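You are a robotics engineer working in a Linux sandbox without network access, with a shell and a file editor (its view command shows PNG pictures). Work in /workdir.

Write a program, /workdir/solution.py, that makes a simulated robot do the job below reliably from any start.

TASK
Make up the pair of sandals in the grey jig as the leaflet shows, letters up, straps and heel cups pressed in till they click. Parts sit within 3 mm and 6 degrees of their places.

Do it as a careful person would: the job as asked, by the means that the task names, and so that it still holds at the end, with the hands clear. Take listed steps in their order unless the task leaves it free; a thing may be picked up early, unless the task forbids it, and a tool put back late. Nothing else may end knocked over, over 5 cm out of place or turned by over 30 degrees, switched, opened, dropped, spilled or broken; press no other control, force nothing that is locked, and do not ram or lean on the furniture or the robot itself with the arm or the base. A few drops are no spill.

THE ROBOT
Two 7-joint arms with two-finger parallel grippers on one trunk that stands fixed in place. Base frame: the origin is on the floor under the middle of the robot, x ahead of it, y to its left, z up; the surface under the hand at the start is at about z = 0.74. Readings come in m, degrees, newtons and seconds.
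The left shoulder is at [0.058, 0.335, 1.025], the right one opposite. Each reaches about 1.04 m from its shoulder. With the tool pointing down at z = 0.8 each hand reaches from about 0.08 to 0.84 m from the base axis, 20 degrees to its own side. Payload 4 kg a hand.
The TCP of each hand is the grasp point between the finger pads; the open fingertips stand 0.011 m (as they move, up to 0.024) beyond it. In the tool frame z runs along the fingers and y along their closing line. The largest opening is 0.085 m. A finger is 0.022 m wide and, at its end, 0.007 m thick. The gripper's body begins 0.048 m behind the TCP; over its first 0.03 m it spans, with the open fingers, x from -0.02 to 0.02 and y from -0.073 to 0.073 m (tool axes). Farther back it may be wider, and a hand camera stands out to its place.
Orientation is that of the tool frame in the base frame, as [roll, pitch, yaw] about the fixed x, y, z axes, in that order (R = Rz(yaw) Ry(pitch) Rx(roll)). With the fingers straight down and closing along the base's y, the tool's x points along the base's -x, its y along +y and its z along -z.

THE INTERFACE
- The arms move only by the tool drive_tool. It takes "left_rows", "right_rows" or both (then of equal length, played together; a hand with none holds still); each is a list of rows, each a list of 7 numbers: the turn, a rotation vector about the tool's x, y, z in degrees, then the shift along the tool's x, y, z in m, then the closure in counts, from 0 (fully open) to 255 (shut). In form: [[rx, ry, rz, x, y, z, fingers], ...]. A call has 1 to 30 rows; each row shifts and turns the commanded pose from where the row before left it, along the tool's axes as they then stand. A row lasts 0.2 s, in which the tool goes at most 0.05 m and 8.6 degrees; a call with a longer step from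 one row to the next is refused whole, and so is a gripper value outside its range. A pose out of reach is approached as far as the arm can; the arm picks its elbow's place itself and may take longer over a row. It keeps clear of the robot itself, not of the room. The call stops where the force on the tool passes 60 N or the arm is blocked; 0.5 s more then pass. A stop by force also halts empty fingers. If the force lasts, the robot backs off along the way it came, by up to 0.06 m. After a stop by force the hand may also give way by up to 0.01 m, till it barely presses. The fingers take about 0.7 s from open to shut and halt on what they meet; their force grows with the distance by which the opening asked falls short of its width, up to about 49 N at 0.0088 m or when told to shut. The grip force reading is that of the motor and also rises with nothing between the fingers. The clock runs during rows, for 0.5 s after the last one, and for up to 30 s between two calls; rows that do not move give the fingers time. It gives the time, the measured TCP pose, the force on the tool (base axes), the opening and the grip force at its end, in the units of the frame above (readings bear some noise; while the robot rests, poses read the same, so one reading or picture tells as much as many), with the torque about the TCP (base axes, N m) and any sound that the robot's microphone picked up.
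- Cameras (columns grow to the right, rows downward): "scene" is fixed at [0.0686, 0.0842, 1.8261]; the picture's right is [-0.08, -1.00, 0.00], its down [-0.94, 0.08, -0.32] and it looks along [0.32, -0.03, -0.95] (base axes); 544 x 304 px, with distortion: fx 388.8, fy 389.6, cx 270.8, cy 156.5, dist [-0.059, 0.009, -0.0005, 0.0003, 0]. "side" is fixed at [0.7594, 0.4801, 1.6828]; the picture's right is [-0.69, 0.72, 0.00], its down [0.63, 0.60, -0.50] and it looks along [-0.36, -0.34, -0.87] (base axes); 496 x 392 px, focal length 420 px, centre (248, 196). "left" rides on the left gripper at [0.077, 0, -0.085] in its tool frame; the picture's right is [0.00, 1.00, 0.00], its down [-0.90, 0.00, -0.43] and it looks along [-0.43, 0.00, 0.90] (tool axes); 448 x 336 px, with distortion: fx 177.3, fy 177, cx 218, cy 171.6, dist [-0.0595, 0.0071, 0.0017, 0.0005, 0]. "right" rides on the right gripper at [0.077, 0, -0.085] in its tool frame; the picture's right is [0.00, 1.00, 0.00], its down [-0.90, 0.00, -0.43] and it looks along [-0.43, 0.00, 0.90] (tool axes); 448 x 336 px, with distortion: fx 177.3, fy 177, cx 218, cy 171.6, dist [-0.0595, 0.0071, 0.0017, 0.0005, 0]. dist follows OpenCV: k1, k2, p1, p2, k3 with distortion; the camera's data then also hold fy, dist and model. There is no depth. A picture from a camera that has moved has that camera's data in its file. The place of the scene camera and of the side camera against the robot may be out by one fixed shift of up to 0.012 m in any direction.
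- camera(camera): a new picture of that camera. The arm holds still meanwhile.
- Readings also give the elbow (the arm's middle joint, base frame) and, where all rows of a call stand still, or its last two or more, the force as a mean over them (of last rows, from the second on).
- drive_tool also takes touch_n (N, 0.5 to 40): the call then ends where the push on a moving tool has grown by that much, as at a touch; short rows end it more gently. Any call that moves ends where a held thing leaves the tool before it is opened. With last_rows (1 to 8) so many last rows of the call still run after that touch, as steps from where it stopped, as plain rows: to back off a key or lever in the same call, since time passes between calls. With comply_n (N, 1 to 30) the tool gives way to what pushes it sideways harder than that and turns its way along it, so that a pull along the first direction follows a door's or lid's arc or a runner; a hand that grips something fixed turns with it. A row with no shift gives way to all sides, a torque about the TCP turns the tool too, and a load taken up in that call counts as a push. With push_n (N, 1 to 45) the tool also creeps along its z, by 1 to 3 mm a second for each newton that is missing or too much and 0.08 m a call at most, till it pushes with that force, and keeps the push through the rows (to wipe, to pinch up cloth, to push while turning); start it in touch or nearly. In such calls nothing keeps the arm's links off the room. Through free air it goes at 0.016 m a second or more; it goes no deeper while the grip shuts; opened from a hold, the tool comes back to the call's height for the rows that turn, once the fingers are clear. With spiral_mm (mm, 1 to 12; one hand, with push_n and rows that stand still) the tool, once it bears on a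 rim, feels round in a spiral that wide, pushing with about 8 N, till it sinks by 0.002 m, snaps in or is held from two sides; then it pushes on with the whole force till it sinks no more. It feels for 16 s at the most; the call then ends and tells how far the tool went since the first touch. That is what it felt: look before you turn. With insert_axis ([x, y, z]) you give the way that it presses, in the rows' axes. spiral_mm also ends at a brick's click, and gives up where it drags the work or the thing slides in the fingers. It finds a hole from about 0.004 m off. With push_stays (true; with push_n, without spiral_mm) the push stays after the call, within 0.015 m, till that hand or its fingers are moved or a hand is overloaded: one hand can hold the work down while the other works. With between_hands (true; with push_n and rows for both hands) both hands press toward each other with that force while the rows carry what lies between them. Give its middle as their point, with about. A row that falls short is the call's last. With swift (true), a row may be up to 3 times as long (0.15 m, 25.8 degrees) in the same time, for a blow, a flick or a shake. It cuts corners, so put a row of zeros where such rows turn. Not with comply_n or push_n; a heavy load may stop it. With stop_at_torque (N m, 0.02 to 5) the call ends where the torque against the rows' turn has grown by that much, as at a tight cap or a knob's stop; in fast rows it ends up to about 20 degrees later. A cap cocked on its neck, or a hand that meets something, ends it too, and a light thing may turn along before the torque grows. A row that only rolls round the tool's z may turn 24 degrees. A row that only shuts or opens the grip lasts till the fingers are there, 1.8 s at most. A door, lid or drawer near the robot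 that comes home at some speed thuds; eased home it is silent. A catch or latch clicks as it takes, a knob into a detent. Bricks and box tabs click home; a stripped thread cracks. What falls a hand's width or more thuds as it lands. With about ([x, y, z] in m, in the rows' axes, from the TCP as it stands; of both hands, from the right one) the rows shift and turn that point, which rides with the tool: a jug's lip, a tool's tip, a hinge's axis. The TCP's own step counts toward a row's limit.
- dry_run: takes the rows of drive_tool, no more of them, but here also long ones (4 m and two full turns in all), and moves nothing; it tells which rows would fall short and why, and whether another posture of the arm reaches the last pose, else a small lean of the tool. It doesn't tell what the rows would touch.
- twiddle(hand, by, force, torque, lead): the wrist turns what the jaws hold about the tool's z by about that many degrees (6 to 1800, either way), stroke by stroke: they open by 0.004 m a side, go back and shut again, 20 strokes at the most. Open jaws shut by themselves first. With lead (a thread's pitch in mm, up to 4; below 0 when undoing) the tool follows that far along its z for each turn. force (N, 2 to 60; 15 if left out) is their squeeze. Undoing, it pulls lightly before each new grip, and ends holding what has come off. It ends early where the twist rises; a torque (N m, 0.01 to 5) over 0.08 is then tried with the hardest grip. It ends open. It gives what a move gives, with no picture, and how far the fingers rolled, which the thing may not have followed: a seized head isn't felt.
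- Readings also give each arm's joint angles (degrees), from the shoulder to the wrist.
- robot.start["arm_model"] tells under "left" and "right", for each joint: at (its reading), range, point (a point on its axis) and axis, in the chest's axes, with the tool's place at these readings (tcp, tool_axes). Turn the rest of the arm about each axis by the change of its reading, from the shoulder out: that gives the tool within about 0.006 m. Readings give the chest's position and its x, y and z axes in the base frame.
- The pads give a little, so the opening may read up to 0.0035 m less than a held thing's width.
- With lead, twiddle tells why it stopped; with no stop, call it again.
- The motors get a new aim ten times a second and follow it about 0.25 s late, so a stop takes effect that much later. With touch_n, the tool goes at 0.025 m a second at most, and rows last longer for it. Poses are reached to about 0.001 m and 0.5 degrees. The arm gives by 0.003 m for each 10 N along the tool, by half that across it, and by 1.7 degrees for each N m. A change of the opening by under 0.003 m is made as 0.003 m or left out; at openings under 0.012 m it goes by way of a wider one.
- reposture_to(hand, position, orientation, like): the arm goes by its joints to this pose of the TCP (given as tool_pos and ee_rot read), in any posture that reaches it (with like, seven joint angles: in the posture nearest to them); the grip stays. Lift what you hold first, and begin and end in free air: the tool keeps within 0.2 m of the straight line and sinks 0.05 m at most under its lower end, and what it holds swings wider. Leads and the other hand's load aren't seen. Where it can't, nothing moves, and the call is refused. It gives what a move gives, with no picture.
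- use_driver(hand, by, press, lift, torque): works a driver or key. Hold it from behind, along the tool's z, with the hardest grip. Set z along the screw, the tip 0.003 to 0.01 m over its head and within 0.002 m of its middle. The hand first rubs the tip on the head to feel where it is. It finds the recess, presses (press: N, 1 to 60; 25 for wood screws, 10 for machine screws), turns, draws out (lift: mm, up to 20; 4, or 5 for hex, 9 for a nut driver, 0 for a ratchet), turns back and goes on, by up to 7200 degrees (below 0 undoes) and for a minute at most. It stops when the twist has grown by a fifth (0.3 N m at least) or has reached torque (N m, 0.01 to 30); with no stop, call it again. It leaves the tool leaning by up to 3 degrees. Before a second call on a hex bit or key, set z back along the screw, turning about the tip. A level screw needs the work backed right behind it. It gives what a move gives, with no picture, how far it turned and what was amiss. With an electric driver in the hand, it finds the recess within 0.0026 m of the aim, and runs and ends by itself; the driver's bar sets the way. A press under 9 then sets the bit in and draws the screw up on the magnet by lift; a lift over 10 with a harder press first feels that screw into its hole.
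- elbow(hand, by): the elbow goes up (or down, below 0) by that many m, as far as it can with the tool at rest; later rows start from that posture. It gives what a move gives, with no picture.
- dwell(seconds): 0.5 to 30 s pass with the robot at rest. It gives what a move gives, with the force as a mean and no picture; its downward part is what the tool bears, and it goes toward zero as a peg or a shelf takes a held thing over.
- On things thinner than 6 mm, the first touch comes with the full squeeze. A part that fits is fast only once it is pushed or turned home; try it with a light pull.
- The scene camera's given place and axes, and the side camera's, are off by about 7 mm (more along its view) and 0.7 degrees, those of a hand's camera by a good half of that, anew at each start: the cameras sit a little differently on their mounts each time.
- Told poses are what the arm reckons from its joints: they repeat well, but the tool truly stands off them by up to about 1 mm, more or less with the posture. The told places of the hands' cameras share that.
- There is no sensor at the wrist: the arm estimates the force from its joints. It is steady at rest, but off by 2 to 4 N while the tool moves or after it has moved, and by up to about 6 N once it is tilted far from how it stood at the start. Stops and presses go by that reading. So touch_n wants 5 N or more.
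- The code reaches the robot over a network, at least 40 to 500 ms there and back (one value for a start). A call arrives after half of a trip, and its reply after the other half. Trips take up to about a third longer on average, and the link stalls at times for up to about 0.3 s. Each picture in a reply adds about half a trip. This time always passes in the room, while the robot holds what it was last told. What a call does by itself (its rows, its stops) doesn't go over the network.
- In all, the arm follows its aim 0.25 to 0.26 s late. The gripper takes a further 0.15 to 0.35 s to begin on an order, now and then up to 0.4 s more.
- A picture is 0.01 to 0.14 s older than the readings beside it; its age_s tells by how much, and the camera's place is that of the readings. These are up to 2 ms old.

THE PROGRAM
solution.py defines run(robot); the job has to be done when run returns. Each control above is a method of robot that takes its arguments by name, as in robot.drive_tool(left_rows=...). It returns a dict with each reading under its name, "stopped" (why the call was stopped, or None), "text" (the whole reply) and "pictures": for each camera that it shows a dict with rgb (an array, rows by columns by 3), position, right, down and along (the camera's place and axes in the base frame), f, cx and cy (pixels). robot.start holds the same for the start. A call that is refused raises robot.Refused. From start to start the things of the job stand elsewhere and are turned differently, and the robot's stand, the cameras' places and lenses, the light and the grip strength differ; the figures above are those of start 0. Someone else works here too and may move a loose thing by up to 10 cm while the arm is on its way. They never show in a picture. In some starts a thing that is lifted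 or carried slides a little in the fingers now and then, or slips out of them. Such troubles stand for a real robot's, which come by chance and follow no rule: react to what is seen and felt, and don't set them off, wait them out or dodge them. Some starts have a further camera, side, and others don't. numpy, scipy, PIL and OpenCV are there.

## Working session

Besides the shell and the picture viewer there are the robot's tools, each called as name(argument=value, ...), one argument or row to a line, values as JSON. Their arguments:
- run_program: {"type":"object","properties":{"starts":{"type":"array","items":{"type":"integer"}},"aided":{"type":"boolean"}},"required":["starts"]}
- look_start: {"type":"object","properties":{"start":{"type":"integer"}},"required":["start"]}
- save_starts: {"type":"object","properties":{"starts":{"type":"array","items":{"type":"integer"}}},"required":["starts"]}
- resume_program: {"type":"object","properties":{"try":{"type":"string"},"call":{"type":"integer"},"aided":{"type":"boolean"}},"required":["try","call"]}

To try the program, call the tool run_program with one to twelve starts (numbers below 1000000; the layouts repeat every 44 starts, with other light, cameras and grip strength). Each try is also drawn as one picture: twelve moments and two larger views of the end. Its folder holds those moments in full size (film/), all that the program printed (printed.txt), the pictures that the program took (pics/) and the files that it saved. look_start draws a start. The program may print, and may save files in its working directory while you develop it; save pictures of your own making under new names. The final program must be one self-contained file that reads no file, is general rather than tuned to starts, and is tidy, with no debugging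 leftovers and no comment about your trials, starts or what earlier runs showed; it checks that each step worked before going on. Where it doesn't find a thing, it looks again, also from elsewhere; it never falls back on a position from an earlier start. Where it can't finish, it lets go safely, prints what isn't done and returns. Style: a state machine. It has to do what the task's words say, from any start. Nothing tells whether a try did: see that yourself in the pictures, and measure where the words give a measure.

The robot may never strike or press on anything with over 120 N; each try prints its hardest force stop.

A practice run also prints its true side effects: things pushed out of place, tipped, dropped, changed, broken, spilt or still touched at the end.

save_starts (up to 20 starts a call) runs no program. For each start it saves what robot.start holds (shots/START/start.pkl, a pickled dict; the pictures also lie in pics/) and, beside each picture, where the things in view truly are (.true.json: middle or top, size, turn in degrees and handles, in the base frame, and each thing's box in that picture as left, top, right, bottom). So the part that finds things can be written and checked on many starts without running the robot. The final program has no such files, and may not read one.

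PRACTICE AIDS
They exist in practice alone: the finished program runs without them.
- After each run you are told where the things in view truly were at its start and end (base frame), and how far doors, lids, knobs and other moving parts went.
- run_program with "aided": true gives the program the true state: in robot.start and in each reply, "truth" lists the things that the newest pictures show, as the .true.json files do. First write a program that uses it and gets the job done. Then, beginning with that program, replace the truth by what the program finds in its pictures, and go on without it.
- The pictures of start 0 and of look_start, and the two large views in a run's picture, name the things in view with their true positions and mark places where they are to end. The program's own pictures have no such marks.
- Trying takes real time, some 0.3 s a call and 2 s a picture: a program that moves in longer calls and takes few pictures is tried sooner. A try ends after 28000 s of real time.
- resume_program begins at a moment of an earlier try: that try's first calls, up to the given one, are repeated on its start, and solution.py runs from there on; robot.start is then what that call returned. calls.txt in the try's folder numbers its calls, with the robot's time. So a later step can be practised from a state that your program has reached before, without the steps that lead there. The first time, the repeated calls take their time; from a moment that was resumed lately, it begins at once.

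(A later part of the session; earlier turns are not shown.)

run_program(
  starts=[77,78,81,82,85,86,44,45,46,48,56,58],
)

```text
start 77: the program ran to its end; ended at 1192 s after 925 calls; force stops 0; side effects: none; picture: runs/034_start77/film.png
truly, at the start (base frame, m): left sandal outsole middle [0.535, 0.25, 0.77], turned 0.0 degrees; left sandal midsole middle [0.525, 0.364, 0.763], turned -1.0 degrees; left sandal footbed middle [0.535, 0.454, 0.764], turned 0.0 degrees; orange heel cushion middle [0.308, 0.429, 0.745], turned -124.0 degrees; right sandal outsole middle [0.535, -0.13, 0.77], turned 0.0 degrees; right sandal midsole middle [0.535, -0.232, 0.763], turned 0.0 degrees; right sandal footbed middle [0.531, -0.331, 0.764], turned -1.0 degrees; orange heel cushion middle [0.331, -0.395, 0.745], turned 53.0 degrees; red strap middle [0.309, 0.199, 0.747], turned 172.0 degrees; yellow strap middle [0.373, 0.289, 0.77], turned -90.0 degrees; blue strap middle [0.373, 0.338, 0.775], turned -90.0 degrees; green heel cup middle [0.373, 0.405, 0.768], turned -90.0 degrees; red strap middle [0.336, 0.097, 0.747], turned -153.0 degrees; yellow strap middle [0.332, -0.073, 0.747], turned 104.0 degrees; blue strap middle [0.373, -0.222, 0.775], turned -90.0 degrees; green heel cup middle [0.373, -0.285, 0.768], turned -90.0 degrees
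truly, at the end (base frame, m): left sandal outsole middle [0.485, 0.122, 0.762], turned 0.0 degrees; left sandal midsole middle [0.486, 0.122, 0.761], turned 0.0 degrees; left sandal footbed middle [0.485, 0.122, 0.768], turned 0.0 degrees; orange heel cushion middle [0.422, 0.122, 0.769], turned -145.0 degrees; right sandal outsole middle [0.485, -0.003, 0.762], turned 0.0 degrees; right sandal midsole middle [0.486, -0.003, 0.761], turned 0.0 degrees; right sandal footbed middle [0.485, -0.003, 0.768], turned 0.0 degrees; orange heel cushion middle [0.422, -0.003, 0.769], turned 73.0 degrees; red strap middle [0.531, 0.122, 0.776], turned -180.0 degrees; yellow strap middle [0.498, 0.122, 0.781], turned 0.0 degrees; blue strap middle [0.465, 0.122, 0.785], turned 0.0 degrees; green heel cup middle [0.421, 0.122, 0.778], turned 0.0 degrees; red strap middle [0.531, -0.002, 0.776], turned 179.0 degrees; yellow strap middle [0.498, -0.002, 0.781], turned 180.0 degrees; blue strap middle [0.465, -0.003, 0.785], turned -180.0 degrees; green heel cup middle [0.421, -0.003, 0.778], turned -1.0 degrees
LEFT: None pics 157 time 1191.9 cpu 111 tries [2, 3, 2, 2, 2, 2, 2, 2, 2, 3, 2, 2, 2, 2, 2, 2]

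start 78: the program ran to its end; ended at 1059 s after 912 calls; force stops 0; side effects: none; picture: runs/034_start78/film.png
truly, at the start (base frame, m): left sandal outsole middle [0.585, 0.1, 0.77], turned 0.0 degrees; left sandal midsole middle [0.585, 0.202, 0.763], turned 0.0 degrees; left sandal footbed middle [0.585, 0.304, 0.764], turned 0.0 degrees; orange heel cushion middle [0.435, 0.374, 0.745], turned -99.0 degrees; right sandal outsole middle [0.585, -0.28, 0.77], turned 0.0 degrees; right sandal midsole middle [0.585, -0.382, 0.763], turned 0.0 degrees; right sandal footbed middle [0.582, -0.475, 0.764], turned 4.0 degrees; orange heel cushion middle [0.422, -0.506, 0.76], turned -54.0 degrees; red strap middle [0.392, 0.016, 0.747], turned 165.0 degrees; yellow strap middle [0.423, 0.139, 0.77], turned -90.0 degrees; blue strap middle [0.423, 0.188, 0.775], turned -90.0 degrees; green heel cup middle [0.423, 0.255, 0.768], turned -90.0 degrees; red strap middle [0.414, -0.213, 0.747], turned 15.0 degrees; yellow strap middle [0.372, -0.275, 0.757], turned 178.0 degrees; blue strap middle [0.423, -0.372, 0.775], turned -90.0 degrees; green heel cup middle [0.423, -0.435, 0.768], turned -90.0 degrees
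truly, at the end (base frame, m): left sandal outsole middle [0.536, -0.028, 0.762], turned 0.0 degrees; left sandal midsole middle [0.536, -0.028, 0.761], turned 0.0 degrees; left sandal footbed middle [0.536, -0.028, 0.768], turned 0.0 degrees; orange heel cushion middle [0.472, -0.028, 0.769], turned -111.0 degrees; right sandal outsole middle [0.535, -0.153, 0.762], turned 0.0 degrees; right sandal midsole middle [0.535, -0.153, 0.761], turned 0.0 degrees; right sandal footbed middle [0.535, -0.153, 0.768], turned 0.0 degrees; orange heel cushion middle [0.473, -0.153, 0.769], turned -3.0 degrees; red strap middle [0.582, -0.028, 0.776], turned 179.0 degrees; yellow strap middle [0.549, -0.028, 0.781], turned -1.0 degrees; blue strap middle [0.516, -0.028, 0.785], turned 0.0 degrees; green heel cup middle [0.472, -0.028, 0.778], turned 0.0 degrees; red strap middle [0.581, -0.152, 0.776], turned 180.0 degrees; yellow strap middle [0.548, -0.152, 0.781], turned 180.0 degrees; blue strap middle [0.515, -0.153, 0.785], turned -180.0 degrees; green heel cup middle [0.471, -0.153, 0.778], turned 0.0 degrees
LEFT: None pics 154 time 1058.8 cpu 104 tries [2, 2, 2, 2, 2, 2, 2, 2, 2, 3, 2, 2, 2, 2, 2, 2]

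start 81: the program ran to its end; ended at 1163 s after 999 calls; force stops 0; side effects: none; picture: runs/034_start81/film.png
truly, at the start (base frame, m): left sandal outsole middle [0.535, 0.25, 0.77], turned 0.0 degrees; left sandal midsole middle [0.533, 0.357, 0.763], turned -4.0 degrees; left sandal footbed middle [0.535, 0.454, 0.764], turned 0.0 degrees; orange heel cushion middle [0.311, 0.324, 0.745], turned 11.0 degrees; right sandal outsole middle [0.535, -0.13, 0.77], turned 0.0 degrees; right sandal midsole middle [0.535, -0.232, 0.763], turned 0.0 degrees; right sandal footbed middle [0.535, -0.334, 0.764], turned 0.0 degrees; orange heel cushion middle [0.376, -0.281, 0.76], turned -109.0 degrees; red strap middle [0.366, 0.54, 0.747], turned 180.0 degrees; yellow strap middle [0.341, 0.16, 0.747], turned -22.0 degrees; blue strap middle [0.373, 0.338, 0.775], turned -90.0 degrees; green heel cup middle [0.434, 0.532, 0.764], turned 167.0 degrees; red strap middle [0.373, -0.121, 0.766], turned -90.0 degrees; yellow strap middle [0.373, -0.171, 0.77], turned -90.0 degrees; blue strap middle [0.373, -0.222, 0.775], turned -90.0 degrees; green heel cup middle [0.328, -0.045, 0.764], turned -58.0 degrees
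truly, at the end (base frame, m): left sandal outsole middle [0.486, 0.122, 0.762], turned 0.0 degrees; left sandal midsole middle [0.486, 0.122, 0.761], turned -1.0 degrees; left sandal footbed middle [0.486, 0.122, 0.768], turned -1.0 degrees; orange heel cushion middle [0.423, 0.122, 0.769], turned 9.0 degrees; right sandal outsole middle [0.486, -0.002, 0.762], turned 0.0 degrees; right sandal midsole middle [0.486, -0.002, 0.761], turned 0.0 degrees; right sandal footbed middle [0.486, -0.002, 0.768], turned 0.0 degrees; orange heel cushion middle [0.423, -0.002, 0.769], turned -114.0 degrees; red strap middle [0.532, 0.122, 0.776], turned 180.0 degrees; yellow strap middle [0.499, 0.122, 0.781], turned 179.0 degrees; blue strap middle [0.466, 0.122, 0.785], turned 0.0 degrees; green heel cup middle [0.422, 0.122, 0.778], turned 0.0 degrees; red strap middle [0.532, -0.002, 0.776], turned -180.0 degrees; yellow strap middle [0.499, -0.002, 0.781], turned -180.0 degrees; blue strap middle [0.466, -0.002, 0.785], turned -179.0 degrees; green heel cup middle [0.422, -0.002, 0.778], turned -1.0 degrees
LEFT: None pics 173 time 1163.3 cpu 128 tries [2, 2, 2, 2, 2, 2, 2, 2, 3, 2, 3, 2, 2, 2, 2, 2]

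start 82: the program ran to its end; ended at 1163 s after 947 calls; force stops 0; side effects: none; picture: runs/034_start82/film.png
truly, at the start (base frame, m): left sandal outsole middle [0.585, 0.15, 0.77], turned 0.0 degrees; left sandal midsole middle [0.585, 0.252, 0.763], turned 0.0 degrees; left sandal footbed middle [0.585, 0.354, 0.764], turned 0.0 degrees; orange heel cushion middle [0.499, 0.022, 0.757], turned 68.0 degrees; right sandal outsole middle [0.585, -0.23, 0.77], turned 0.0 degrees; right sandal midsole middle [0.577, -0.317, 0.763], turned -1.0 degrees; right sandal footbed middle [0.581, -0.43, 0.764], turned -4.0 degrees; orange heel cushion middle [0.366, -0.234, 0.745], turned 142.0 degrees; red strap middle [0.381, -0.123, 0.747], turned -153.0 degrees; yellow strap middle [0.378, 0.073, 0.747], turned 135.0 degrees; blue strap middle [0.423, 0.238, 0.775], turned -90.0 degrees; green heel cup middle [0.423, 0.305, 0.768], turned -90.0 degrees; red strap middle [0.423, -0.221, 0.766], turned -90.0 degrees; yellow strap middle [0.356, -0.408, 0.747], turned 133.0 degrees; blue strap middle [0.423, -0.322, 0.775], turned -90.0 degrees; green heel cup middle [0.423, -0.385, 0.768], turned -90.0 degrees
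truly, at the end (base frame, m): left sandal outsole middle [0.535, 0.023, 0.762], turned 0.0 degrees; left sandal midsole middle [0.535, 0.023, 0.761], turned 0.0 degrees; left sandal footbed middle [0.535, 0.023, 0.768], turned 0.0 degrees; orange heel cushion middle [0.472, 0.023, 0.769], turned 52.0 degrees; right sandal outsole middle [0.536, -0.101, 0.762], turned 0.0 degrees; right sandal midsole middle [0.536, -0.101, 0.761], turned 0.0 degrees; right sandal footbed middle [0.536, -0.101, 0.768], turned 0.0 degrees; orange heel cushion middle [0.472, -0.101, 0.769], turned 143.0 degrees; red strap middle [0.582, -0.101, 0.776], turned 180.0 degrees; yellow strap middle [0.548, 0.023, 0.781], turned -179.0 degrees; blue strap middle [0.515, 0.023, 0.785], turned 1.0 degrees; green heel cup middle [0.471, 0.023, 0.778], turned 1.0 degrees; red strap middle [0.581, 0.023, 0.776], turned 179.0 degrees; yellow strap middle [0.549, -0.101, 0.781], turned -180.0 degrees; blue strap middle [0.516, -0.101, 0.785], turned -180.0 degrees; green heel cup middle [0.472, -0.101, 0.778], turned -1.0 degrees
LEFT: None pics 166 time 1162.7 cpu 116 tries [3, 2, 2, 2, 2, 2, 2, 2, 3, 2, 2, 2, 2, 2, 2, 2]

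start 85: the program ran to its end; ended at 1243 s after 967 calls; force stops 0; side effects: none; picture: runs/034_start85/film.png
truly, at the start (base frame, m): left sandal outsole middle [0.485, 0.2, 0.77], turned 0.0 degrees; left sandal midsole middle [0.477, 0.295, 0.763], turned 0.0 degrees; left sandal footbed middle [0.485, 0.404, 0.764], turned 0.0 degrees; orange heel cushion middle [0.336, 0.149, 0.745], turned -63.0 degrees; right sandal outsole middle [0.485, -0.18, 0.77], turned 0.0 degrees; right sandal midsole middle [0.485, -0.282, 0.763], turned 0.0 degrees; right sandal footbed middle [0.485, -0.384, 0.764], turned 0.0 degrees; orange heel cushion middle [0.264, -0.324, 0.745], turned 34.0 degrees; red strap middle [0.302, -0.113, 0.747], turned 20.0 degrees; yellow strap middle [0.258, 0.136, 0.747], turned -178.0 degrees; blue strap middle [0.323, 0.288, 0.775], turned -90.0 degrees; green heel cup middle [0.282, 0.039, 0.764], turned -51.0 degrees; red strap middle [0.323, -0.171, 0.766], turned -90.0 degrees; yellow strap middle [0.323, -0.221, 0.77], turned -90.0 degrees; blue strap middle [0.323, -0.272, 0.775], turned -90.0 degrees; green heel cup middle [0.323, -0.335, 0.768], turned -90.0 degrees
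truly, at the end (base frame, m): left sandal outsole middle [0.436, 0.073, 0.762], turned 0.0 degrees; left sandal midsole middle [0.436, 0.073, 0.761], turned 0.0 degrees; left sandal footbed middle [0.436, 0.073, 0.768], turned 0.0 degrees; orange heel cushion middle [0.372, 0.073, 0.769], turned -114.0 degrees; right sandal outsole middle [0.436, -0.051, 0.762], turned 0.0 degrees; right sandal midsole middle [0.436, -0.051, 0.761], turned 0.0 degrees; right sandal footbed middle [0.436, -0.051, 0.768], turned 0.0 degrees; orange heel cushion middle [0.373, -0.051, 0.769], turned 45.0 degrees; red strap middle [0.482, -0.051, 0.776], turned 179.0 degrees; yellow strap middle [0.449, 0.073, 0.781], turned -179.0 degrees; blue strap middle [0.416, 0.073, 0.785], turned 0.0 degrees; green heel cup middle [0.372, 0.073, 0.778], turned 1.0 degrees; red strap middle [0.482, 0.073, 0.776], turned 180.0 degrees; yellow strap middle [0.449, -0.051, 0.781], turned 180.0 degrees; blue strap middle [0.416, -0.051, 0.785], turned 179.0 degrees; green heel cup middle [0.372, -0.051, 0.778], turned 0.0 degrees
LEFT: None pics 168 time 1243.1 cpu 131 tries [2, 2, 2, 2, 2, 2, 4, 2, 3, 2, 2, 2, 2, 2, 2, 2]

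start 86: the program ran to its end; ended at 1325 s after 939 calls; force stops 0; side effects: none; picture: runs/034_start86/film.png
truly, at the start (base frame, m): left sandal outsole middle [0.635, 0.2, 0.77], turned 0.0 degrees; left sandal midsole middle [0.635, 0.302, 0.763], turned 0.0 degrees; left sandal footbed middle [0.634, 0.397, 0.764], turned 0.0 degrees; orange heel cushion middle [0.417, 0.42, 0.745], turned 99.0 degrees; right sandal outsole middle [0.635, -0.18, 0.77], turned 0.0 degrees; right sandal midsole middle [0.634, -0.295, 0.763], turned -2.0 degrees; right sandal footbed middle [0.635, -0.384, 0.764], turned 0.0 degrees; orange heel cushion middle [0.407, -0.431, 0.745], turned -48.0 degrees; red strap middle [0.445, 0.089, 0.747], turned 154.0 degrees; yellow strap middle [0.403, 0.296, 0.747], turned 155.0 degrees; blue strap middle [0.473, 0.288, 0.775], turned -90.0 degrees; green heel cup middle [0.473, 0.355, 0.768], turned -90.0 degrees; red strap middle [0.419, -0.053, 0.747], turned 6.0 degrees; yellow strap middle [0.426, -0.118, 0.747], turned -87.0 degrees; blue strap middle [0.473, -0.272, 0.775], turned -90.0 degrees; green heel cup middle [0.473, -0.335, 0.768], turned -90.0 degrees
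truly, at the end (base frame, m): left sandal outsole middle [0.586, 0.072, 0.762], turned 0.0 degrees; left sandal midsole middle [0.586, 0.072, 0.761], turned 0.0 degrees; left sandal footbed middle [0.586, 0.072, 0.768], turned 0.0 degrees; orange heel cushion middle [0.523, 0.072, 0.769], turned 72.0 degrees; right sandal outsole middle [0.586, -0.052, 0.762], turned 0.0 degrees; right sandal midsole middle [0.586, -0.053, 0.761], turned 0.0 degrees; right sandal footbed middle [0.586, -0.053, 0.768], turned 0.0 degrees; orange heel cushion middle [0.523, -0.053, 0.769], turned -29.0 degrees; red strap middle [0.632, 0.072, 0.776], turned -180.0 degrees; yellow strap middle [0.599, 0.072, 0.781], turned 180.0 degrees; blue strap middle [0.566, 0.072, 0.785], turned 0.0 degrees; green heel cup middle [0.522, 0.072, 0.778], turned 0.0 degrees; red strap middle [0.632, -0.052, 0.776], turned -179.0 degrees; yellow strap middle [0.599, -0.052, 0.781], turned -180.0 degrees; blue strap middle [0.566, -0.052, 0.785], turned -179.0 degrees; green heel cup middle [0.522, -0.053, 0.778], turned 0.0 degrees
LEFT: None pics 161 time 1324.5 cpu 117 tries [2, 2, 2, 2, 2, 2, 2, 2, 2, 3, 3, 2, 2, 2, 2, 2]

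start 44: the program ran to its end; ended at 1303 s after 995 calls; force stops 0; side effects: none; picture: runs/034_start44/film.png
truly, at the start (base frame, m): left sandal outsole middle [0.535, 0.25, 0.77], turned 0.0 degrees; left sandal midsole middle [0.535, 0.352, 0.763], turned 0.0 degrees; left sandal footbed middle [0.53, 0.452, 0.764], turned -2.0 degrees; orange heel cushion middle [0.322, 0.378, 0.745], turned -61.0 degrees; right sandal outsole middle [0.535, -0.13, 0.77], turned 0.0 degrees; right sandal midsole middle [0.535, -0.232, 0.763], turned 0.0 degrees; right sandal footbed middle [0.535, -0.334, 0.764], turned 0.0 degrees; orange heel cushion middle [0.49, -0.032, 0.757], turned -75.0 degrees; red strap middle [0.358, 0.187, 0.747], turned -56.0 degrees; yellow strap middle [0.373, 0.289, 0.77], turned -90.0 degrees; blue strap middle [0.373, 0.338, 0.775], turned -90.0 degrees; green heel cup middle [0.373, 0.405, 0.768], turned -90.0 degrees; red strap middle [0.329, -0.038, 0.747], turned 175.0 degrees; yellow strap middle [0.329, -0.335, 0.758], turned -8.0 degrees; blue strap middle [0.373, -0.222, 0.775], turned -90.0 degrees; green heel cup middle [0.373, -0.285, 0.768], turned -90.0 degrees
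truly, at the end (base frame, m): left sandal outsole middle [0.485, 0.122, 0.762], turned 0.0 degrees; left sandal midsole middle [0.486, 0.122, 0.761], turned 0.0 degrees; left sandal footbed middle [0.486, 0.122, 0.768], turned 0.0 degrees; orange heel cushion middle [0.423, 0.121, 0.769], turned -77.0 degrees; right sandal outsole middle [0.486, -0.001, 0.762], turned 0.0 degrees; right sandal midsole middle [0.486, -0.001, 0.761], turned 0.0 degrees; right sandal footbed middle [0.486, -0.001, 0.768], turned 0.0 degrees; orange heel cushion middle [0.422, -0.001, 0.769], turned -63.0 degrees; red strap middle [0.531, 0.122, 0.776], turned -180.0 degrees; yellow strap middle [0.498, 0.122, 0.781], turned 0.0 degrees; blue strap middle [0.465, 0.122, 0.785], turned -1.0 degrees; green heel cup middle [0.421, 0.121, 0.778], turned 0.0 degrees; red strap middle [0.532, -0.001, 0.776], turned 180.0 degrees; yellow strap middle [0.499, -0.001, 0.781], turned 0.0 degrees; blue strap middle [0.466, -0.001, 0.785], turned -180.0 degrees; green heel cup middle [0.422, -0.001, 0.778], turned 0.0 degrees
LEFT: None pics 171 time 1303.3 cpu 112 tries [2, 4, 2, 2, 2, 2, 2, 2, 3, 2, 2, 2, 2, 2, 2, 2]

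start 45: the program ran to its end; ended at 1143 s after 921 calls; force stops 0; side effects: none; picture: runs/034_start45/film.png
truly, at the start (base frame, m): left sandal outsole middle [0.585, 0.1, 0.77], turned 0.0 degrees; left sandal midsole middle [0.585, 0.202, 0.763], turned 0.0 degrees; left sandal footbed middle [0.577, 0.301, 0.764], turned -5.0 degrees; orange heel cushion middle [0.445, 0.375, 0.745], turned 98.0 degrees; right sandal outsole middle [0.585, -0.28, 0.77], turned 0.0 degrees; right sandal midsole middle [0.585, -0.382, 0.763], turned 0.0 degrees; right sandal footbed middle [0.58, -0.487, 0.764], turned -5.0 degrees; orange heel cushion middle [0.36, -0.476, 0.745], turned 70.0 degrees; red strap middle [0.39, 0.049, 0.747], turned 53.0 degrees; yellow strap middle [0.353, 0.209, 0.747], turned 156.0 degrees; blue strap middle [0.423, 0.188, 0.775], turned -90.0 degrees; green heel cup middle [0.423, 0.255, 0.768], turned -90.0 degrees; red strap middle [0.358, -0.067, 0.747], turned 177.0 degrees; yellow strap middle [0.389, -0.164, 0.747], turned 73.0 degrees; blue strap middle [0.423, -0.372, 0.775], turned -90.0 degrees; green heel cup middle [0.423, -0.435, 0.768], turned -90.0 degrees
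truly, at the end (base frame, m): left sandal outsole middle [0.536, -0.028, 0.762], turned 0.0 degrees; left sandal midsole middle [0.536, -0.028, 0.761], turned 0.0 degrees; left sandal footbed middle [0.536, -0.028, 0.768], turned 0.0 degrees; orange heel cushion middle [0.473, -0.028, 0.769], turned 79.0 degrees; right sandal outsole middle [0.536, -0.152, 0.762], turned 0.0 degrees; right sandal midsole middle [0.536, -0.152, 0.761], turned 0.0 degrees; right sandal footbed middle [0.535, -0.152, 0.768], turned 0.0 degrees; orange heel cushion middle [0.472, -0.152, 0.769], turned 111.0 degrees; red strap middle [0.582, -0.028, 0.776], turned 179.0 degrees; yellow strap middle [0.549, -0.028, 0.781], turned 180.0 degrees; blue strap middle [0.516, -0.028, 0.785], turned 0.0 degrees; green heel cup middle [0.472, -0.027, 0.778], turned -1.0 degrees; red strap middle [0.582, -0.152, 0.776], turned 179.0 degrees; yellow strap middle [0.549, -0.152, 0.781], turned -179.0 degrees; blue strap middle [0.516, -0.152, 0.785], turned -180.0 degrees; green heel cup middle [0.472, -0.152, 0.778], turned -1.0 degrees
LEFT: None pics 160 time 1142.9 cpu 104 tries [2, 2, 2, 2, 2, 2, 2, 2, 3, 2, 3, 2, 2, 2, 2, 2]

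start 46: the program ran to its end; ended at 1135 s after 1008 calls; force stops 0; side effects: none; picture: runs/034_start46/film.png
truly, at the start (base frame, m): left sandal outsole middle [0.585, 0.25, 0.77], turned 0.0 degrees; left sandal midsole middle [0.585, 0.352, 0.763], turned 0.0 degrees; left sandal footbed middle [0.585, 0.454, 0.764], turned 0.0 degrees; orange heel cushion middle [0.358, 0.171, 0.745], turned -61.0 degrees; right sandal outsole middle [0.585, -0.13, 0.77], turned 0.0 degrees; right sandal midsole middle [0.585, -0.232, 0.763], turned 0.0 degrees; right sandal footbed middle [0.585, -0.334, 0.764], turned 0.0 degrees; orange heel cushion middle [0.486, -0.147, 0.745], turned -76.0 degrees; red strap middle [0.674, 0.141, 0.75], turned 5.0 degrees; yellow strap middle [0.349, 0.341, 0.747], turned -175.0 degrees; blue strap middle [0.423, 0.338, 0.775], turned -90.0 degrees; green heel cup middle [0.423, 0.528, 0.764], turned -103.0 degrees; red strap middle [0.389, 0.096, 0.747], turned 125.0 degrees; yellow strap middle [0.427, 0.033, 0.759], turned -163.0 degrees; blue strap middle [0.423, -0.222, 0.775], turned -90.0 degrees; green heel cup middle [0.423, -0.285, 0.768], turned -90.0 degrees
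truly, at the end (base frame, m): left sandal outsole middle [0.536, 0.123, 0.762], turned 0.0 degrees; left sandal midsole middle [0.536, 0.123, 0.761], turned 0.0 degrees; left sandal footbed middle [0.536, 0.123, 0.768], turned 0.0 degrees; orange heel cushion middle [0.473, 0.124, 0.769], turned -32.0 degrees; right sandal outsole middle [0.536, -0.002, 0.762], turned 0.0 degrees; right sandal midsole middle [0.536, -0.002, 0.761], turned 0.0 degrees; right sandal footbed middle [0.536, -0.002, 0.768], turned 0.0 degrees; orange heel cushion middle [0.473, -0.002, 0.769], turned -69.0 degrees; red strap middle [0.582, 0.122, 0.776], turned 179.0 degrees; yellow strap middle [0.549, 0.123, 0.781], turned 179.0 degrees; blue strap middle [0.516, 0.123, 0.785], turned -1.0 degrees; green heel cup middle [0.472, 0.123, 0.778], turned 0.0 degrees; red strap middle [0.582, -0.002, 0.776], turned -180.0 degrees; yellow strap middle [0.549, -0.002, 0.781], turned 0.0 degrees; blue strap middle [0.516, -0.002, 0.785], turned 179.0 degrees; green heel cup middle [0.472, -0.002, 0.778], turned 0.0 degrees
LEFT: None pics 178 time 1135.0 cpu 119 tries [2, 3, 2, 2, 2, 2, 2, 2, 3, 3, 3, 2, 2, 2, 2, 2]

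start 48: the program ran to its end; ended at 1207 s after 963 calls; force stops 0; side effects: none; picture: runs/034_start48/film.png
truly, at the start (base frame, m): left sandal outsole middle [0.585, 0.2, 0.77], turned 0.0 degrees; left sandal midsole middle [0.585, 0.302, 0.763], turned 0.0 degrees; left sandal footbed middle [0.58, 0.404, 0.764], turned -4.0 degrees; orange heel cushion middle [0.364, 0.386, 0.745], turned 49.0 degrees; right sandal outsole middle [0.585, -0.18, 0.77], turned 0.0 degrees; right sandal midsole middle [0.585, -0.282, 0.763], turned 0.0 degrees; right sandal footbed middle [0.577, -0.377, 0.764], turned 4.0 degrees; orange heel cushion middle [0.434, -0.178, 0.76], turned -36.0 degrees; red strap middle [0.377, 0.148, 0.747], turned 14.0 degrees; yellow strap middle [0.489, 0.299, 0.759], turned -171.0 degrees; blue strap middle [0.423, 0.288, 0.775], turned -90.0 degrees; green heel cup middle [0.423, 0.355, 0.768], turned -90.0 degrees; red strap middle [0.391, -0.091, 0.747], turned -105.0 degrees; yellow strap middle [0.36, -0.459, 0.747], turned 177.0 degrees; blue strap middle [0.423, -0.272, 0.775], turned -90.0 degrees; green heel cup middle [0.423, -0.335, 0.768], turned -90.0 degrees
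truly, at the end (base frame, m): left sandal outsole middle [0.536, 0.072, 0.762], turned 0.0 degrees; left sandal midsole middle [0.536, 0.072, 0.761], turned 0.0 degrees; left sandal footbed middle [0.536, 0.072, 0.768], turned 0.0 degrees; orange heel cushion middle [0.473, 0.073, 0.769], turned 45.0 degrees; right sandal outsole middle [0.536, -0.053, 0.762], turned 0.0 degrees; right sandal midsole middle [0.536, -0.053, 0.761], turned 0.0 degrees; right sandal footbed middle [0.536, -0.052, 0.768], turned 0.0 degrees; orange heel cushion middle [0.473, -0.052, 0.769], turned -39.0 degrees; red strap middle [0.582, 0.072, 0.776], turned 179.0 degrees; yellow strap middle [0.549, 0.072, 0.781], turned 179.0 degrees; blue strap middle [0.516, 0.072, 0.785], turned 1.0 degrees; green heel cup middle [0.472, 0.072, 0.778], turned 0.0 degrees; red strap middle [0.582, -0.052, 0.776], turned -180.0 degrees; yellow strap middle [0.549, -0.052, 0.781], turned -179.0 degrees; blue strap middle [0.516, -0.052, 0.785], turned 179.0 degrees; green heel cup middle [0.472, -0.053, 0.778], turned -1.0 degrees
LEFT: None pics 166 time 1207.3 cpu 109 tries [2, 2, 3, 2, 2, 2, 2, 2, 2, 3, 2, 3, 2, 2, 2, 2]

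start 56: the program ran to its end; ended at 1097 s after 924 calls; force stops 0; side effects: none; picture: runs/034_start56/film.png
truly, at the start (base frame, m): left sandal outsole middle [0.635, 0.2, 0.77], turned 0.0 degrees; left sandal midsole middle [0.635, 0.302, 0.763], turned 0.0 degrees; left sandal footbed middle [0.633, 0.402, 0.764], turned 1.0 degrees; orange heel cushion middle [0.432, 0.147, 0.745], turned -155.0 degrees; right sandal outsole middle [0.635, -0.18, 0.77], turned 0.0 degrees; right sandal midsole middle [0.63, -0.278, 0.763], turned -4.0 degrees; right sandal footbed middle [0.634, -0.373, 0.763], turned 3.0 degrees; orange heel cushion middle [0.417, -0.315, 0.745], turned -91.0 degrees; red strap middle [0.531, 0.285, 0.759], turned -159.0 degrees; yellow strap middle [0.539, 0.483, 0.747], turned 153.0 degrees; blue strap middle [0.473, 0.288, 0.775], turned -90.0 degrees; green heel cup middle [0.473, 0.355, 0.768], turned -90.0 degrees; red strap middle [0.435, -0.086, 0.747], turned -164.0 degrees; yellow strap middle [0.439, 0.026, 0.747], turned 148.0 degrees; blue strap middle [0.473, -0.272, 0.775], turned -90.0 degrees; green heel cup middle [0.473, -0.335, 0.768], turned -90.0 degrees
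truly, at the end (base frame, m): left sandal outsole middle [0.586, 0.073, 0.762], turned 0.0 degrees; left sandal midsole middle [0.586, 0.073, 0.761], turned 0.0 degrees; left sandal footbed middle [0.586, 0.072, 0.768], turned 0.0 degrees; orange heel cushion middle [0.523, 0.072, 0.769], turned -135.0 degrees; right sandal outsole middle [0.586, -0.051, 0.762], turned 0.0 degrees; right sandal midsole middle [0.586, -0.052, 0.761], turned 0.0 degrees; right sandal footbed middle [0.586, -0.051, 0.768], turned 0.0 degrees; orange heel cushion middle [0.523, -0.05, 0.769], turned -81.0 degrees; red strap middle [0.632, 0.072, 0.776], turned -179.0 degrees; yellow strap middle [0.599, 0.072, 0.781], turned -180.0 degrees; blue strap middle [0.566, 0.072, 0.785], turned 0.0 degrees; green heel cup middle [0.522, 0.072, 0.778], turned 1.0 degrees; red strap middle [0.632, -0.052, 0.776], turned 179.0 degrees; yellow strap middle [0.599, -0.051, 0.781], turned 179.0 degrees; blue strap middle [0.566, -0.051, 0.785], turned 180.0 degrees; green heel cup middle [0.522, -0.051, 0.778], turned 0.0 degrees
LEFT: None pics 159 time 1097.1 cpu 114 tries [2, 2, 3, 2, 3, 2, 2, 2, 2, 2, 2, 2, 2, 2, 2, 2]

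start 58: the program ran to its end; ended at 1367 s after 1108 calls; force stops 0; side effects: none; picture: runs/034_start58/film.png
truly, at the start (base frame, m): left sandal outsole middle [0.535, 0.15, 0.77], turned 0.0 degrees; left sandal midsole middle [0.535, 0.252, 0.763], turned 0.0 degrees; left sandal footbed middle [0.535, 0.347, 0.764], turned -1.0 degrees; orange heel cushion middle [0.309, 0.369, 0.745], turned -180.0 degrees; right sandal outsole middle [0.535, -0.23, 0.77], turned 0.0 degrees; right sandal midsole middle [0.535, -0.332, 0.763], turned 0.0 degrees; right sandal footbed middle [0.534, -0.428, 0.764], turned 2.0 degrees; orange heel cushion middle [0.367, -0.278, 0.76], turned 114.0 degrees; red strap middle [0.332, 0.29, 0.762], turned 176.0 degrees; yellow strap middle [0.373, 0.189, 0.77], turned -90.0 degrees; blue strap middle [0.373, 0.238, 0.775], turned -90.0 degrees; green heel cup middle [0.348, 0.438, 0.764], turned 146.0 degrees; red strap middle [0.309, -0.447, 0.747], turned 165.0 degrees; yellow strap middle [0.337, -0.361, 0.766], turned -6.0 degrees; blue strap middle [0.373, -0.322, 0.775], turned -90.0 degrees; green heel cup middle [0.373, -0.385, 0.768], turned -90.0 degrees
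truly, at the end (base frame, m): left sandal outsole middle [0.486, 0.022, 0.762], turned -1.0 degrees; left sandal midsole middle [0.486, 0.022, 0.761], turned -1.0 degrees; left sandal footbed middle [0.486, 0.022, 0.768], turned -1.0 degrees; orange heel cushion middle [0.422, 0.022, 0.769], turned 155.0 degrees; right sandal outsole middle [0.486, -0.102, 0.762], turned -1.0 degrees; right sandal midsole middle [0.486, -0.102, 0.761], turned -1.0 degrees; right sandal footbed middle [0.486, -0.102, 0.768], turned 0.0 degrees; orange heel cushion middle [0.422, -0.101, 0.769], turned 107.0 degrees; red strap middle [0.531, 0.021, 0.776], turned 180.0 degrees; yellow strap middle [0.498, 0.022, 0.781], turned 0.0 degrees; blue strap middle [0.465, 0.022, 0.785], turned 0.0 degrees; green heel cup middle [0.422, 0.022, 0.778], turned -1.0 degrees; red strap middle [0.532, -0.102, 0.776], turned 179.0 degrees; yellow strap middle [0.499, -0.102, 0.781], turned -1.0 degrees; blue strap middle [0.466, -0.102, 0.785], turned 180.0 degrees; green heel cup middle [0.422, -0.101, 0.778], turned -1.0 degrees
LEFT: None pics 196 time 1366.4 cpu 136 tries [2, 2, 2, 2, 2, 2, 2, 3, 3, 3, 4, 5, 2, 2, 2, 2]
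```

```bash
cd /workdir; tools/E 034 | cut -c1-170; for d in runs/034_*; do echo -n "$(grep -c 'heard:.*snap' $d/log.txt) "; done; echo; cat runs/034_*/log.txt | grep -o "heard: .*" | sort | uniq -c; df -h /workdir | tail -1
```

```text
== 034_start44
#155 [outsole right] #155 229s r dr6 [ 27.9 -61.2 50.5] t0 h5 w37.2 g0 F[-0. 1. 0.] j7 -56 stopped in row 6 (right hand): the held thing left the tool; 
#167 [outsole right] refit right outsole False sup 0.12 n3 moved 0.0/0 -> [ -1.1 -61.3 32.1] r[-0.1 -0.3 0.2] 
#547 [red strap left] hold sup 0.68 slid [ 3.6 0.4 -1.1] rot [-0.1 -5.5 0.1] -> [ 46.2 209.3 
== 034_start45
== 034_start46
#609 [red strap right] hold sup 0.44 slid [-4.9 -1.4 2. ] rot [-0. -5.5 -0. ] -> [ 38.8 -225.
== 034_start48
== 034_start56
#303 [footbed left] #303 375s l dr11 [ 53.4 234. 58.3] t0 h-4 w59.5 g0 F[-0. 0. 1.] j7 -30 stopped in row 6 (left hand): the held thing left the tool; 
#315 [footbed left] refit left footbed False sup 0.25 n3 moved 0.0/0 -> [ 24.9 233.8 43.5] r[0.3 0.1 0.5] 
== 034_start58
#427 [cushion right] refit cushion False sup 0.00 n3 moved 0.0/0 -> [-118.6 -237.9 20.1] r[-0.7 -0.1 -4.5] 
#673 [yellow strap left] #673 825s l dr14 [-72.7 175.2 81.7] t3 h-61 w44.7 g0 F[-2. 1. 0.] j7 -10 stopped in row 5 (left hand): the held thing left the tool; 
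#685 [yellow strap left] refit yellow strap False sup 0.02 n3 moved 0.0/0 -> [-73. 176.4 61.8] r[ 2.5 1.6 -61.6] 
#817 [yellow strap right] refit yellow strap False sup 0.24 n3 moved 0.0/0 -> [-153.9 -320.6 18.9] r[ 0.9 35.6 -5.7] 
== 034_start77
#156 [outsole right] hold sup 0.63 slid [ 1.9 -0.9 -1.7] rot [-0. 8.1 -0.4] -> [ 3.7 -62.3 
#561 [red strap right] hold sup 0.78 slid [ 4.1 0.5 -1.5] rot [-0.1 -5.8 0.1] -> [ 46. 208.5 
#746 [blue strap left] hold sup 0.79 slid [ 0.1 -0. 3. ] rot [-0. -0.1 0. ] -> [-19.8 61.7 
== 034_start78
== 034_start81
#614 [yellow strap left] hold sup 0.59 slid [ 2.8 -0.4 -1.6] rot [-0. 0.1 0.1] -> [10.3 61.3 58
#680 [yellow strap left] LAY_ASIDE [yellow strap of the left sandal] yellow strap [12.3 58.9 53.2] r[ 0.8 0.5 -0. ]
== 034_start82
#566 [red strap left] hold sup 0.80 slid [0.5 0. 7.1] rot [-0.1 -0.7 0.1] -> [45.8 62.6 52.6]
== 034_start85
#415 [cushion left] #415 530s l dr8 [-11.5 129. 68.2] t2 h-41 w10.9 g0 F[ 3. 1. -1.] j7 -7 stopped in row 4 (left hand): the held thing left the tool; 
#427 [cushion left] refit cushion False sup 0.02 n3 moved 0.0/0 -> [-12.6 130. 48.8] r[ 1.5 1.7 -11.2] 
#550 [red strap left] hold sup 0.75 slid [ 3.7 -0.4 -1.2] rot [ 0. -4.9 0. ] -> [ 40.4 -224.
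== 034_start86
8 8 8 8 8 8 8 8 8 8 8 8 
     93 heard: snap
      3 heard: snap | 
/dev/vda        252G   11G   71G  14% /
```

View /workdir/runs/034_start58/film.png

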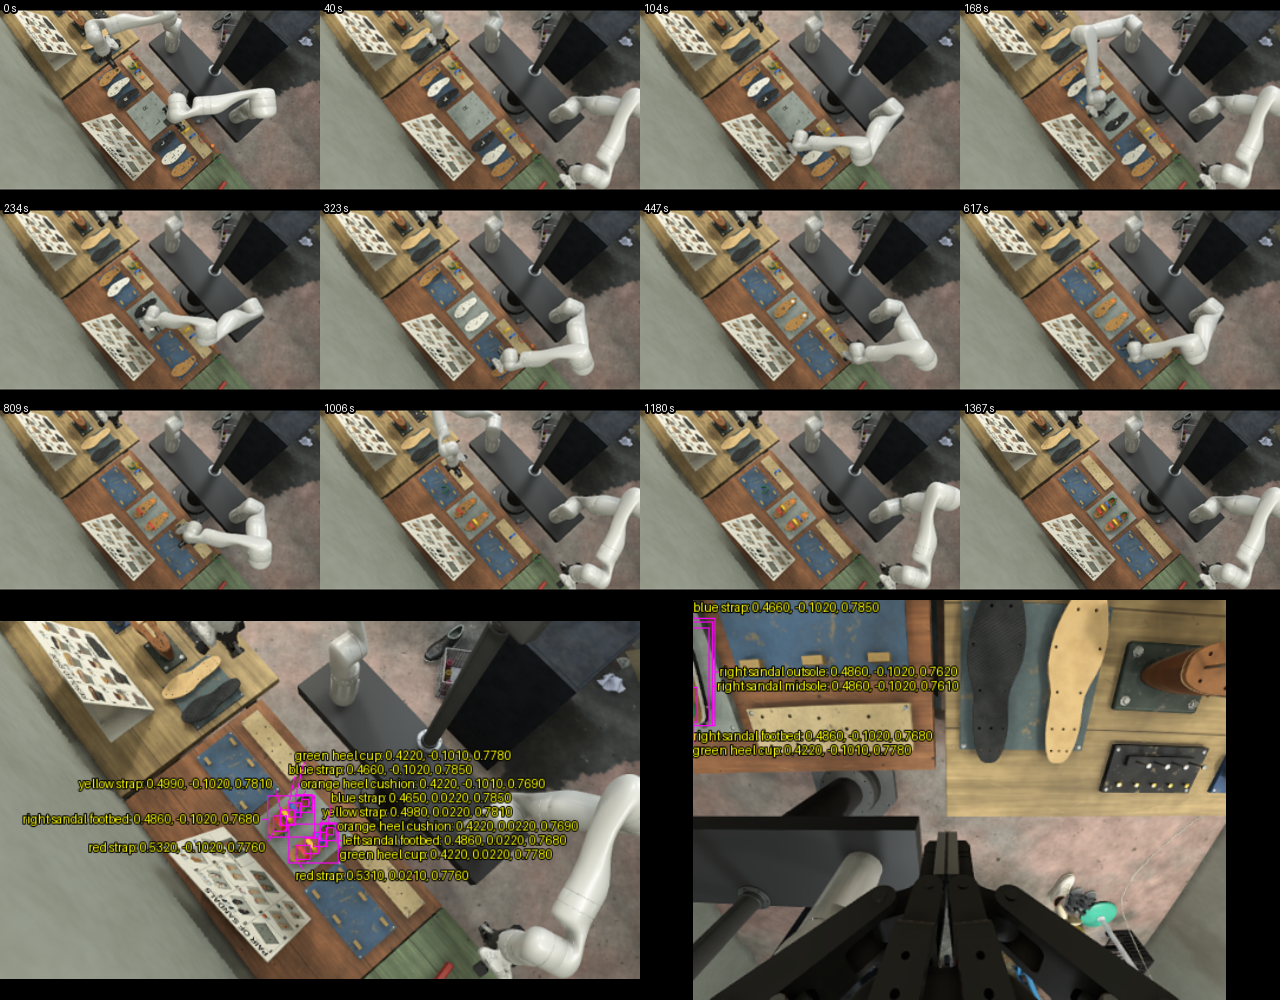

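```bash
cd /workdir; tools/S 034_start58 "yellow strap r" 36 -s | cut -c1-170; echo ======; tools/S 034_start81 "yellow strap l" 70 -s | grep -v "goal off" | cut -c1-140 | head -40
```

```text
CHOOSE [yellow strap r] 
 plan PARK heel cup right c1.7 w4+12 d-0.0 [-92. -357.5 50.6] t0 h87 > [46.4 -231.2 54.2] t0 h147
 cpu 16s
 refit heel cup True sup 0.93 n3 moved 1.0/1 -> [-112.6 -365.2 21.8] r[0.1 0.3 -90.1] 
 refit yellow strap True sup 0.97 n3 moved 1.0/1 -> [-153.9 -320.6 18.9] r[0.9 35.6 -5.7] 
 plan PARK heel cup right c1.1 w4+12 d-0.0 [-92.7 -357.3 49.9] t0 h87 > [46.4 -231.2 54.2] t0 h147
PICK
 hold sup 0.79 slid [0.3 0.2 0.2] rot [-0.1 -0.2 0.4] -> [42.1 -251.7 41. ] r[-0.2 0.1 -30.4] 
RELEASE
INSPECT [yellow strap r] heel cup [43.5 -252.2 26.1] r[-0.3 0.1 -29.9]
 refit heel cup True sup 0.90 n3 moved 1.4/2 -> [44.5 -253.1 26. ] r[0.2 0.3 -31.9] 
CHOOSE [yellow strap r] 
 plan FIT yellow strap right c2.3 w54+12 d2.0 [-154.6 -320.2 44. ] t1 h174 > [-2.3 -62. 54. ] t35 h180
 refit blue strap True sup 0.93 n3 moved 1.0/1 -> [-113.1 -281. 22.2] r[3.4 2. -89.7] 
 refit yellow strap False sup 0.24 n3 moved 0.0/0 -> [-153.9 -320.6 18.9] r[0.9 35.6 -5.7] 
CHOOSE [yellow strap r] 
 plan PARK yellow strap right c3.5 w6+12 d-0.0 [-127.8 -333.6 40.2] t5 h57 > [38.8 -339.6 32.4] t5 h-17
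 refit blue strap True sup 0.84 n3 moved 0.9/1 -> [-112.5 -281.1 21.9] r[2.2 2.7 -89.8] 
 refit yellow strap True sup 0.83 n3 moved 1.2/1 -> [-154.2 -318.2 22.1] r[118.4 -15.7 118.4] 
 plan PARK yellow strap right c1.2 w6+12 d-0.0 [-126.6 -333.2 39.6] t6 h57 > [38.8 -339.6 32.4] t5 h-17
PICK
 hold sup 0.78 slid [0. 0.1 0. ] rot [0. -0. -0.1] -> [44.9 -309.1 30.4] r[69.6 -69.3 69.1] 
 hold sup 0.78 slid [-0. 0. 0.] rot [-0. -0. -0.1] -> [45.3 -309.7 26.9] r[69.2 -69.3 69.6] 
RELEASE
INSPECT [yellow strap r] yellow strap [46. -308.8 15.4] r[69.2 -69.3 69.4]
 refit heel cup True sup 0.92 n3 moved 0.5/0 -> [44.6 -252.8 25.7] r[-0. 0.2 -31.8] 
 refit yellow strap True sup 0.85 n3 moved 1.4/2 -> [46.3 -307.7 16.4] r[70.8 -70.2 68.5] 
CHOOSE [yellow strap r] 
 plan FIT yellow strap right c2.1 w54+12 d3.1 [46.5 -325.9 30.1] t42 h90 > [-1.2 -62. 52.9] t50 h-180
 refit heel cup True sup 0.94 n3 moved 1.3/1 -> [44.5 -253.2 26.9] r[-0.2 -0.2 -31.4] 
 refit yellow strap True sup 0.87 n3 moved 0.8/2 -> [45.8 -307.8 16.7] r[69. -68.8 70. ] 
 plan FIT yellow strap right c1.8 w54+12 d3.2 [45.9 -325.9 29.8] t44 h90 > [0.2 -62. 53.4] t45 h-180
PICK
 hold sup 0.65 slid [0.6 0.1 0.9] rot [-0.2 0. 0.2] -> [14. -62.4 59.3] r[0.1 -0.8 179.9] 
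 goal off [-2. -0.2 -0.4] r[0. -0. -0.2]
 hold sup 0.66 slid [0. -0. 0.2] rot [-0.1 -0.1 0. ] -> [11.2 -62.2 53.7] r[-0.4 0.1 179.9] 
======
CHOOSE [yellow strap l] 
 plan FIT yellow strap left c2.9 w7+12 d2.0 [-161.9 118.4 27.1] t41 h-110 > [-6.6 79.5 60.4] t54 h169
 refit yellow strap True sup 0.82 n3 moved 0.9/1 -> [-144. 92.1 7.8] r[-71.6 68.1 71.3] 
 plan FIT yellow strap left c2.9 w7+12 d2.0 [-162.8 117.7 27.4] t40 h-110 > [-6.6 79.5 60.4] t54 h169
PICK
 hold sup 0.59 slid [2.8 -0.4 -1.6] rot [-0. 0.1 0.1] -> [10.3 61.3 58.3] r[-0.2 0. -0.1] 
 hold sup 0.60 slid [0. -0.1 -0. ] rot [-0.1 -0. 0.2] -> [13.9 62.1 54.7] r[0. -0. 0.4] 
 hold sup 0.54 slid [-0. -0.1 -0. ] rot [-0. 0. 0.1] -> [11.8 62.3 53.7] r[0. 0.2 0.5] 
 hold sup 0.56 slid [-0.1 -0. 0. ] rot [-0.1 -0. 0.1] -> [12.1 61.3 54.6] r[0.1 0.5 0.3] 
 hold sup 0.52 slid [-0. -0. -0.] rot [-0. 0. 0.1] -> [14.3 61.9 53.8] r[0.1 0.4 -0.2] 
 hold sup 0.57 slid [-0. 0. -0.] rot [-0. -0. 0.] -> [13.2 60.5 53.8] r[0.6 0.4 -0.1] 
 hold sup 0.55 slid [-0. -0. -0.] rot [-0.1 -0. 0.2] -> [14.2 63.8 54.3] r[0.2 -0.1 -0.3] 
 hold sup 0.55 slid [-0. -0. -0.] rot [-0. -0. 0.1] -> [15.5 61.9 53.5] r[0.6 0.2 -0.2] 
 hold sup 0.56 slid [-0. -0. -0.1] rot [-0. -0. 0.1] -> [15.5 64. 54.4] r[0.6 -0. -1. ] 
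 hold sup 0.49 slid [-0. 0. -0.] rot [-0. 0. 0.2] -> [12.8 65.9 53.6] r[0.7 0.6 -0.5] 
 hold sup 0.48 slid [-0. -0.1 -0.1] rot [0.1 -0. 0.1] -> [12.5 64.3 54.5] r[1.1 0.1 -0.5] 
 hold sup 0.47 slid [-0. -0. -0.1] rot [0.1 -0. 0. ] -> [8.9 61.3 52.6] r[0.3 0.2 -0.4] 
 hold sup 0.49 slid [-0. -0.1 -0.1] rot [0. -0. 0.1] -> [10.1 60.2 55. ] r[0.2 0.1 -0.4] 
 hold sup 0.53 slid [-0. 0.1 -0.1] rot [0. -0. 0.1] -> [12.3 58.9 53.2] r[0.8 0.5 -0. ] 
LAY_ASIDE
 plan PARK yellow strap left c6.6 w7+12 d1.1 [-4.5 76.7 80. ] t54 h170 > [27.6 220.5 33.2] t40 h-112
 hold sup 0.87 slid [0.1 0. -0. ] rot [0. -0. 0.2] -> [45.6 194.3 31.1] r[-69.1 69.2 69.2] 
 hold sup 0.86 slid [0. 0. -0.1] rot [0.1 -0. 0.1] -> [45.6 194.4 27.5] r[-69.2 69.1 69.1] 
RELEASE
INSPECT [yellow strap l] yellow strap [45.3 193.5 19. ] r[-69. 69.5 69.1]
 refit yellow strap True sup 0.87 n3 moved 3.1/1 -> [46.6 194. 16.3] r[-68.8 70.2 68.1] 
CHOOSE [yellow strap l] 
 plan FIT yellow strap left c2.1 w54+12 d-0.0 [47. 216.2 28.6] t55 h-91 > [0.6 62. 54. ] t35 h180
 refit yellow strap True sup 0.84 n3 moved 1.2/1 -> [45.7 193.5 15.7] r[-68.4 70.4 68.6] 
 plan FIT yellow strap left c2.2 w51+12 d-0.0 [46.3 219. 28.3] t60 h-91 > [0.3 62. 57.4] t30 h180
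PICK
 hold sup 0.66 slid [-0.2 -0.2 -0.2] rot [0.2 -0.1 -0.1] -> [13.1 62.1 58.2] r[-0.2 -0.3 -0.1] 
 hold sup 0.71 slid [-0.1 0. -0. ] rot [0.2 -0.1 -0.1] -> [13.6 61.9 54.8] r[0.1 -0.3 -0.1] 
RELEASE
INSPECT [yellow strap l] yellow strap [13. 61.7 33.9] r[-0.4 -0.6 -0.5]
 refit yellow strap True sup 0.85 n3 moved 0.5/2 -> [13. 61.4 34.3] r[-0.7 1.3 -0.9] 
CHOOSE [yellow strap l] 
PRESS
 #744 852s l dr3 {T10.0} [14.4 61.8 90.7] t0 h-0 w0.0 g34 F[1. -1. -3.]  3  TOUCH; 
CHOOSE [yellow strap r] 
```

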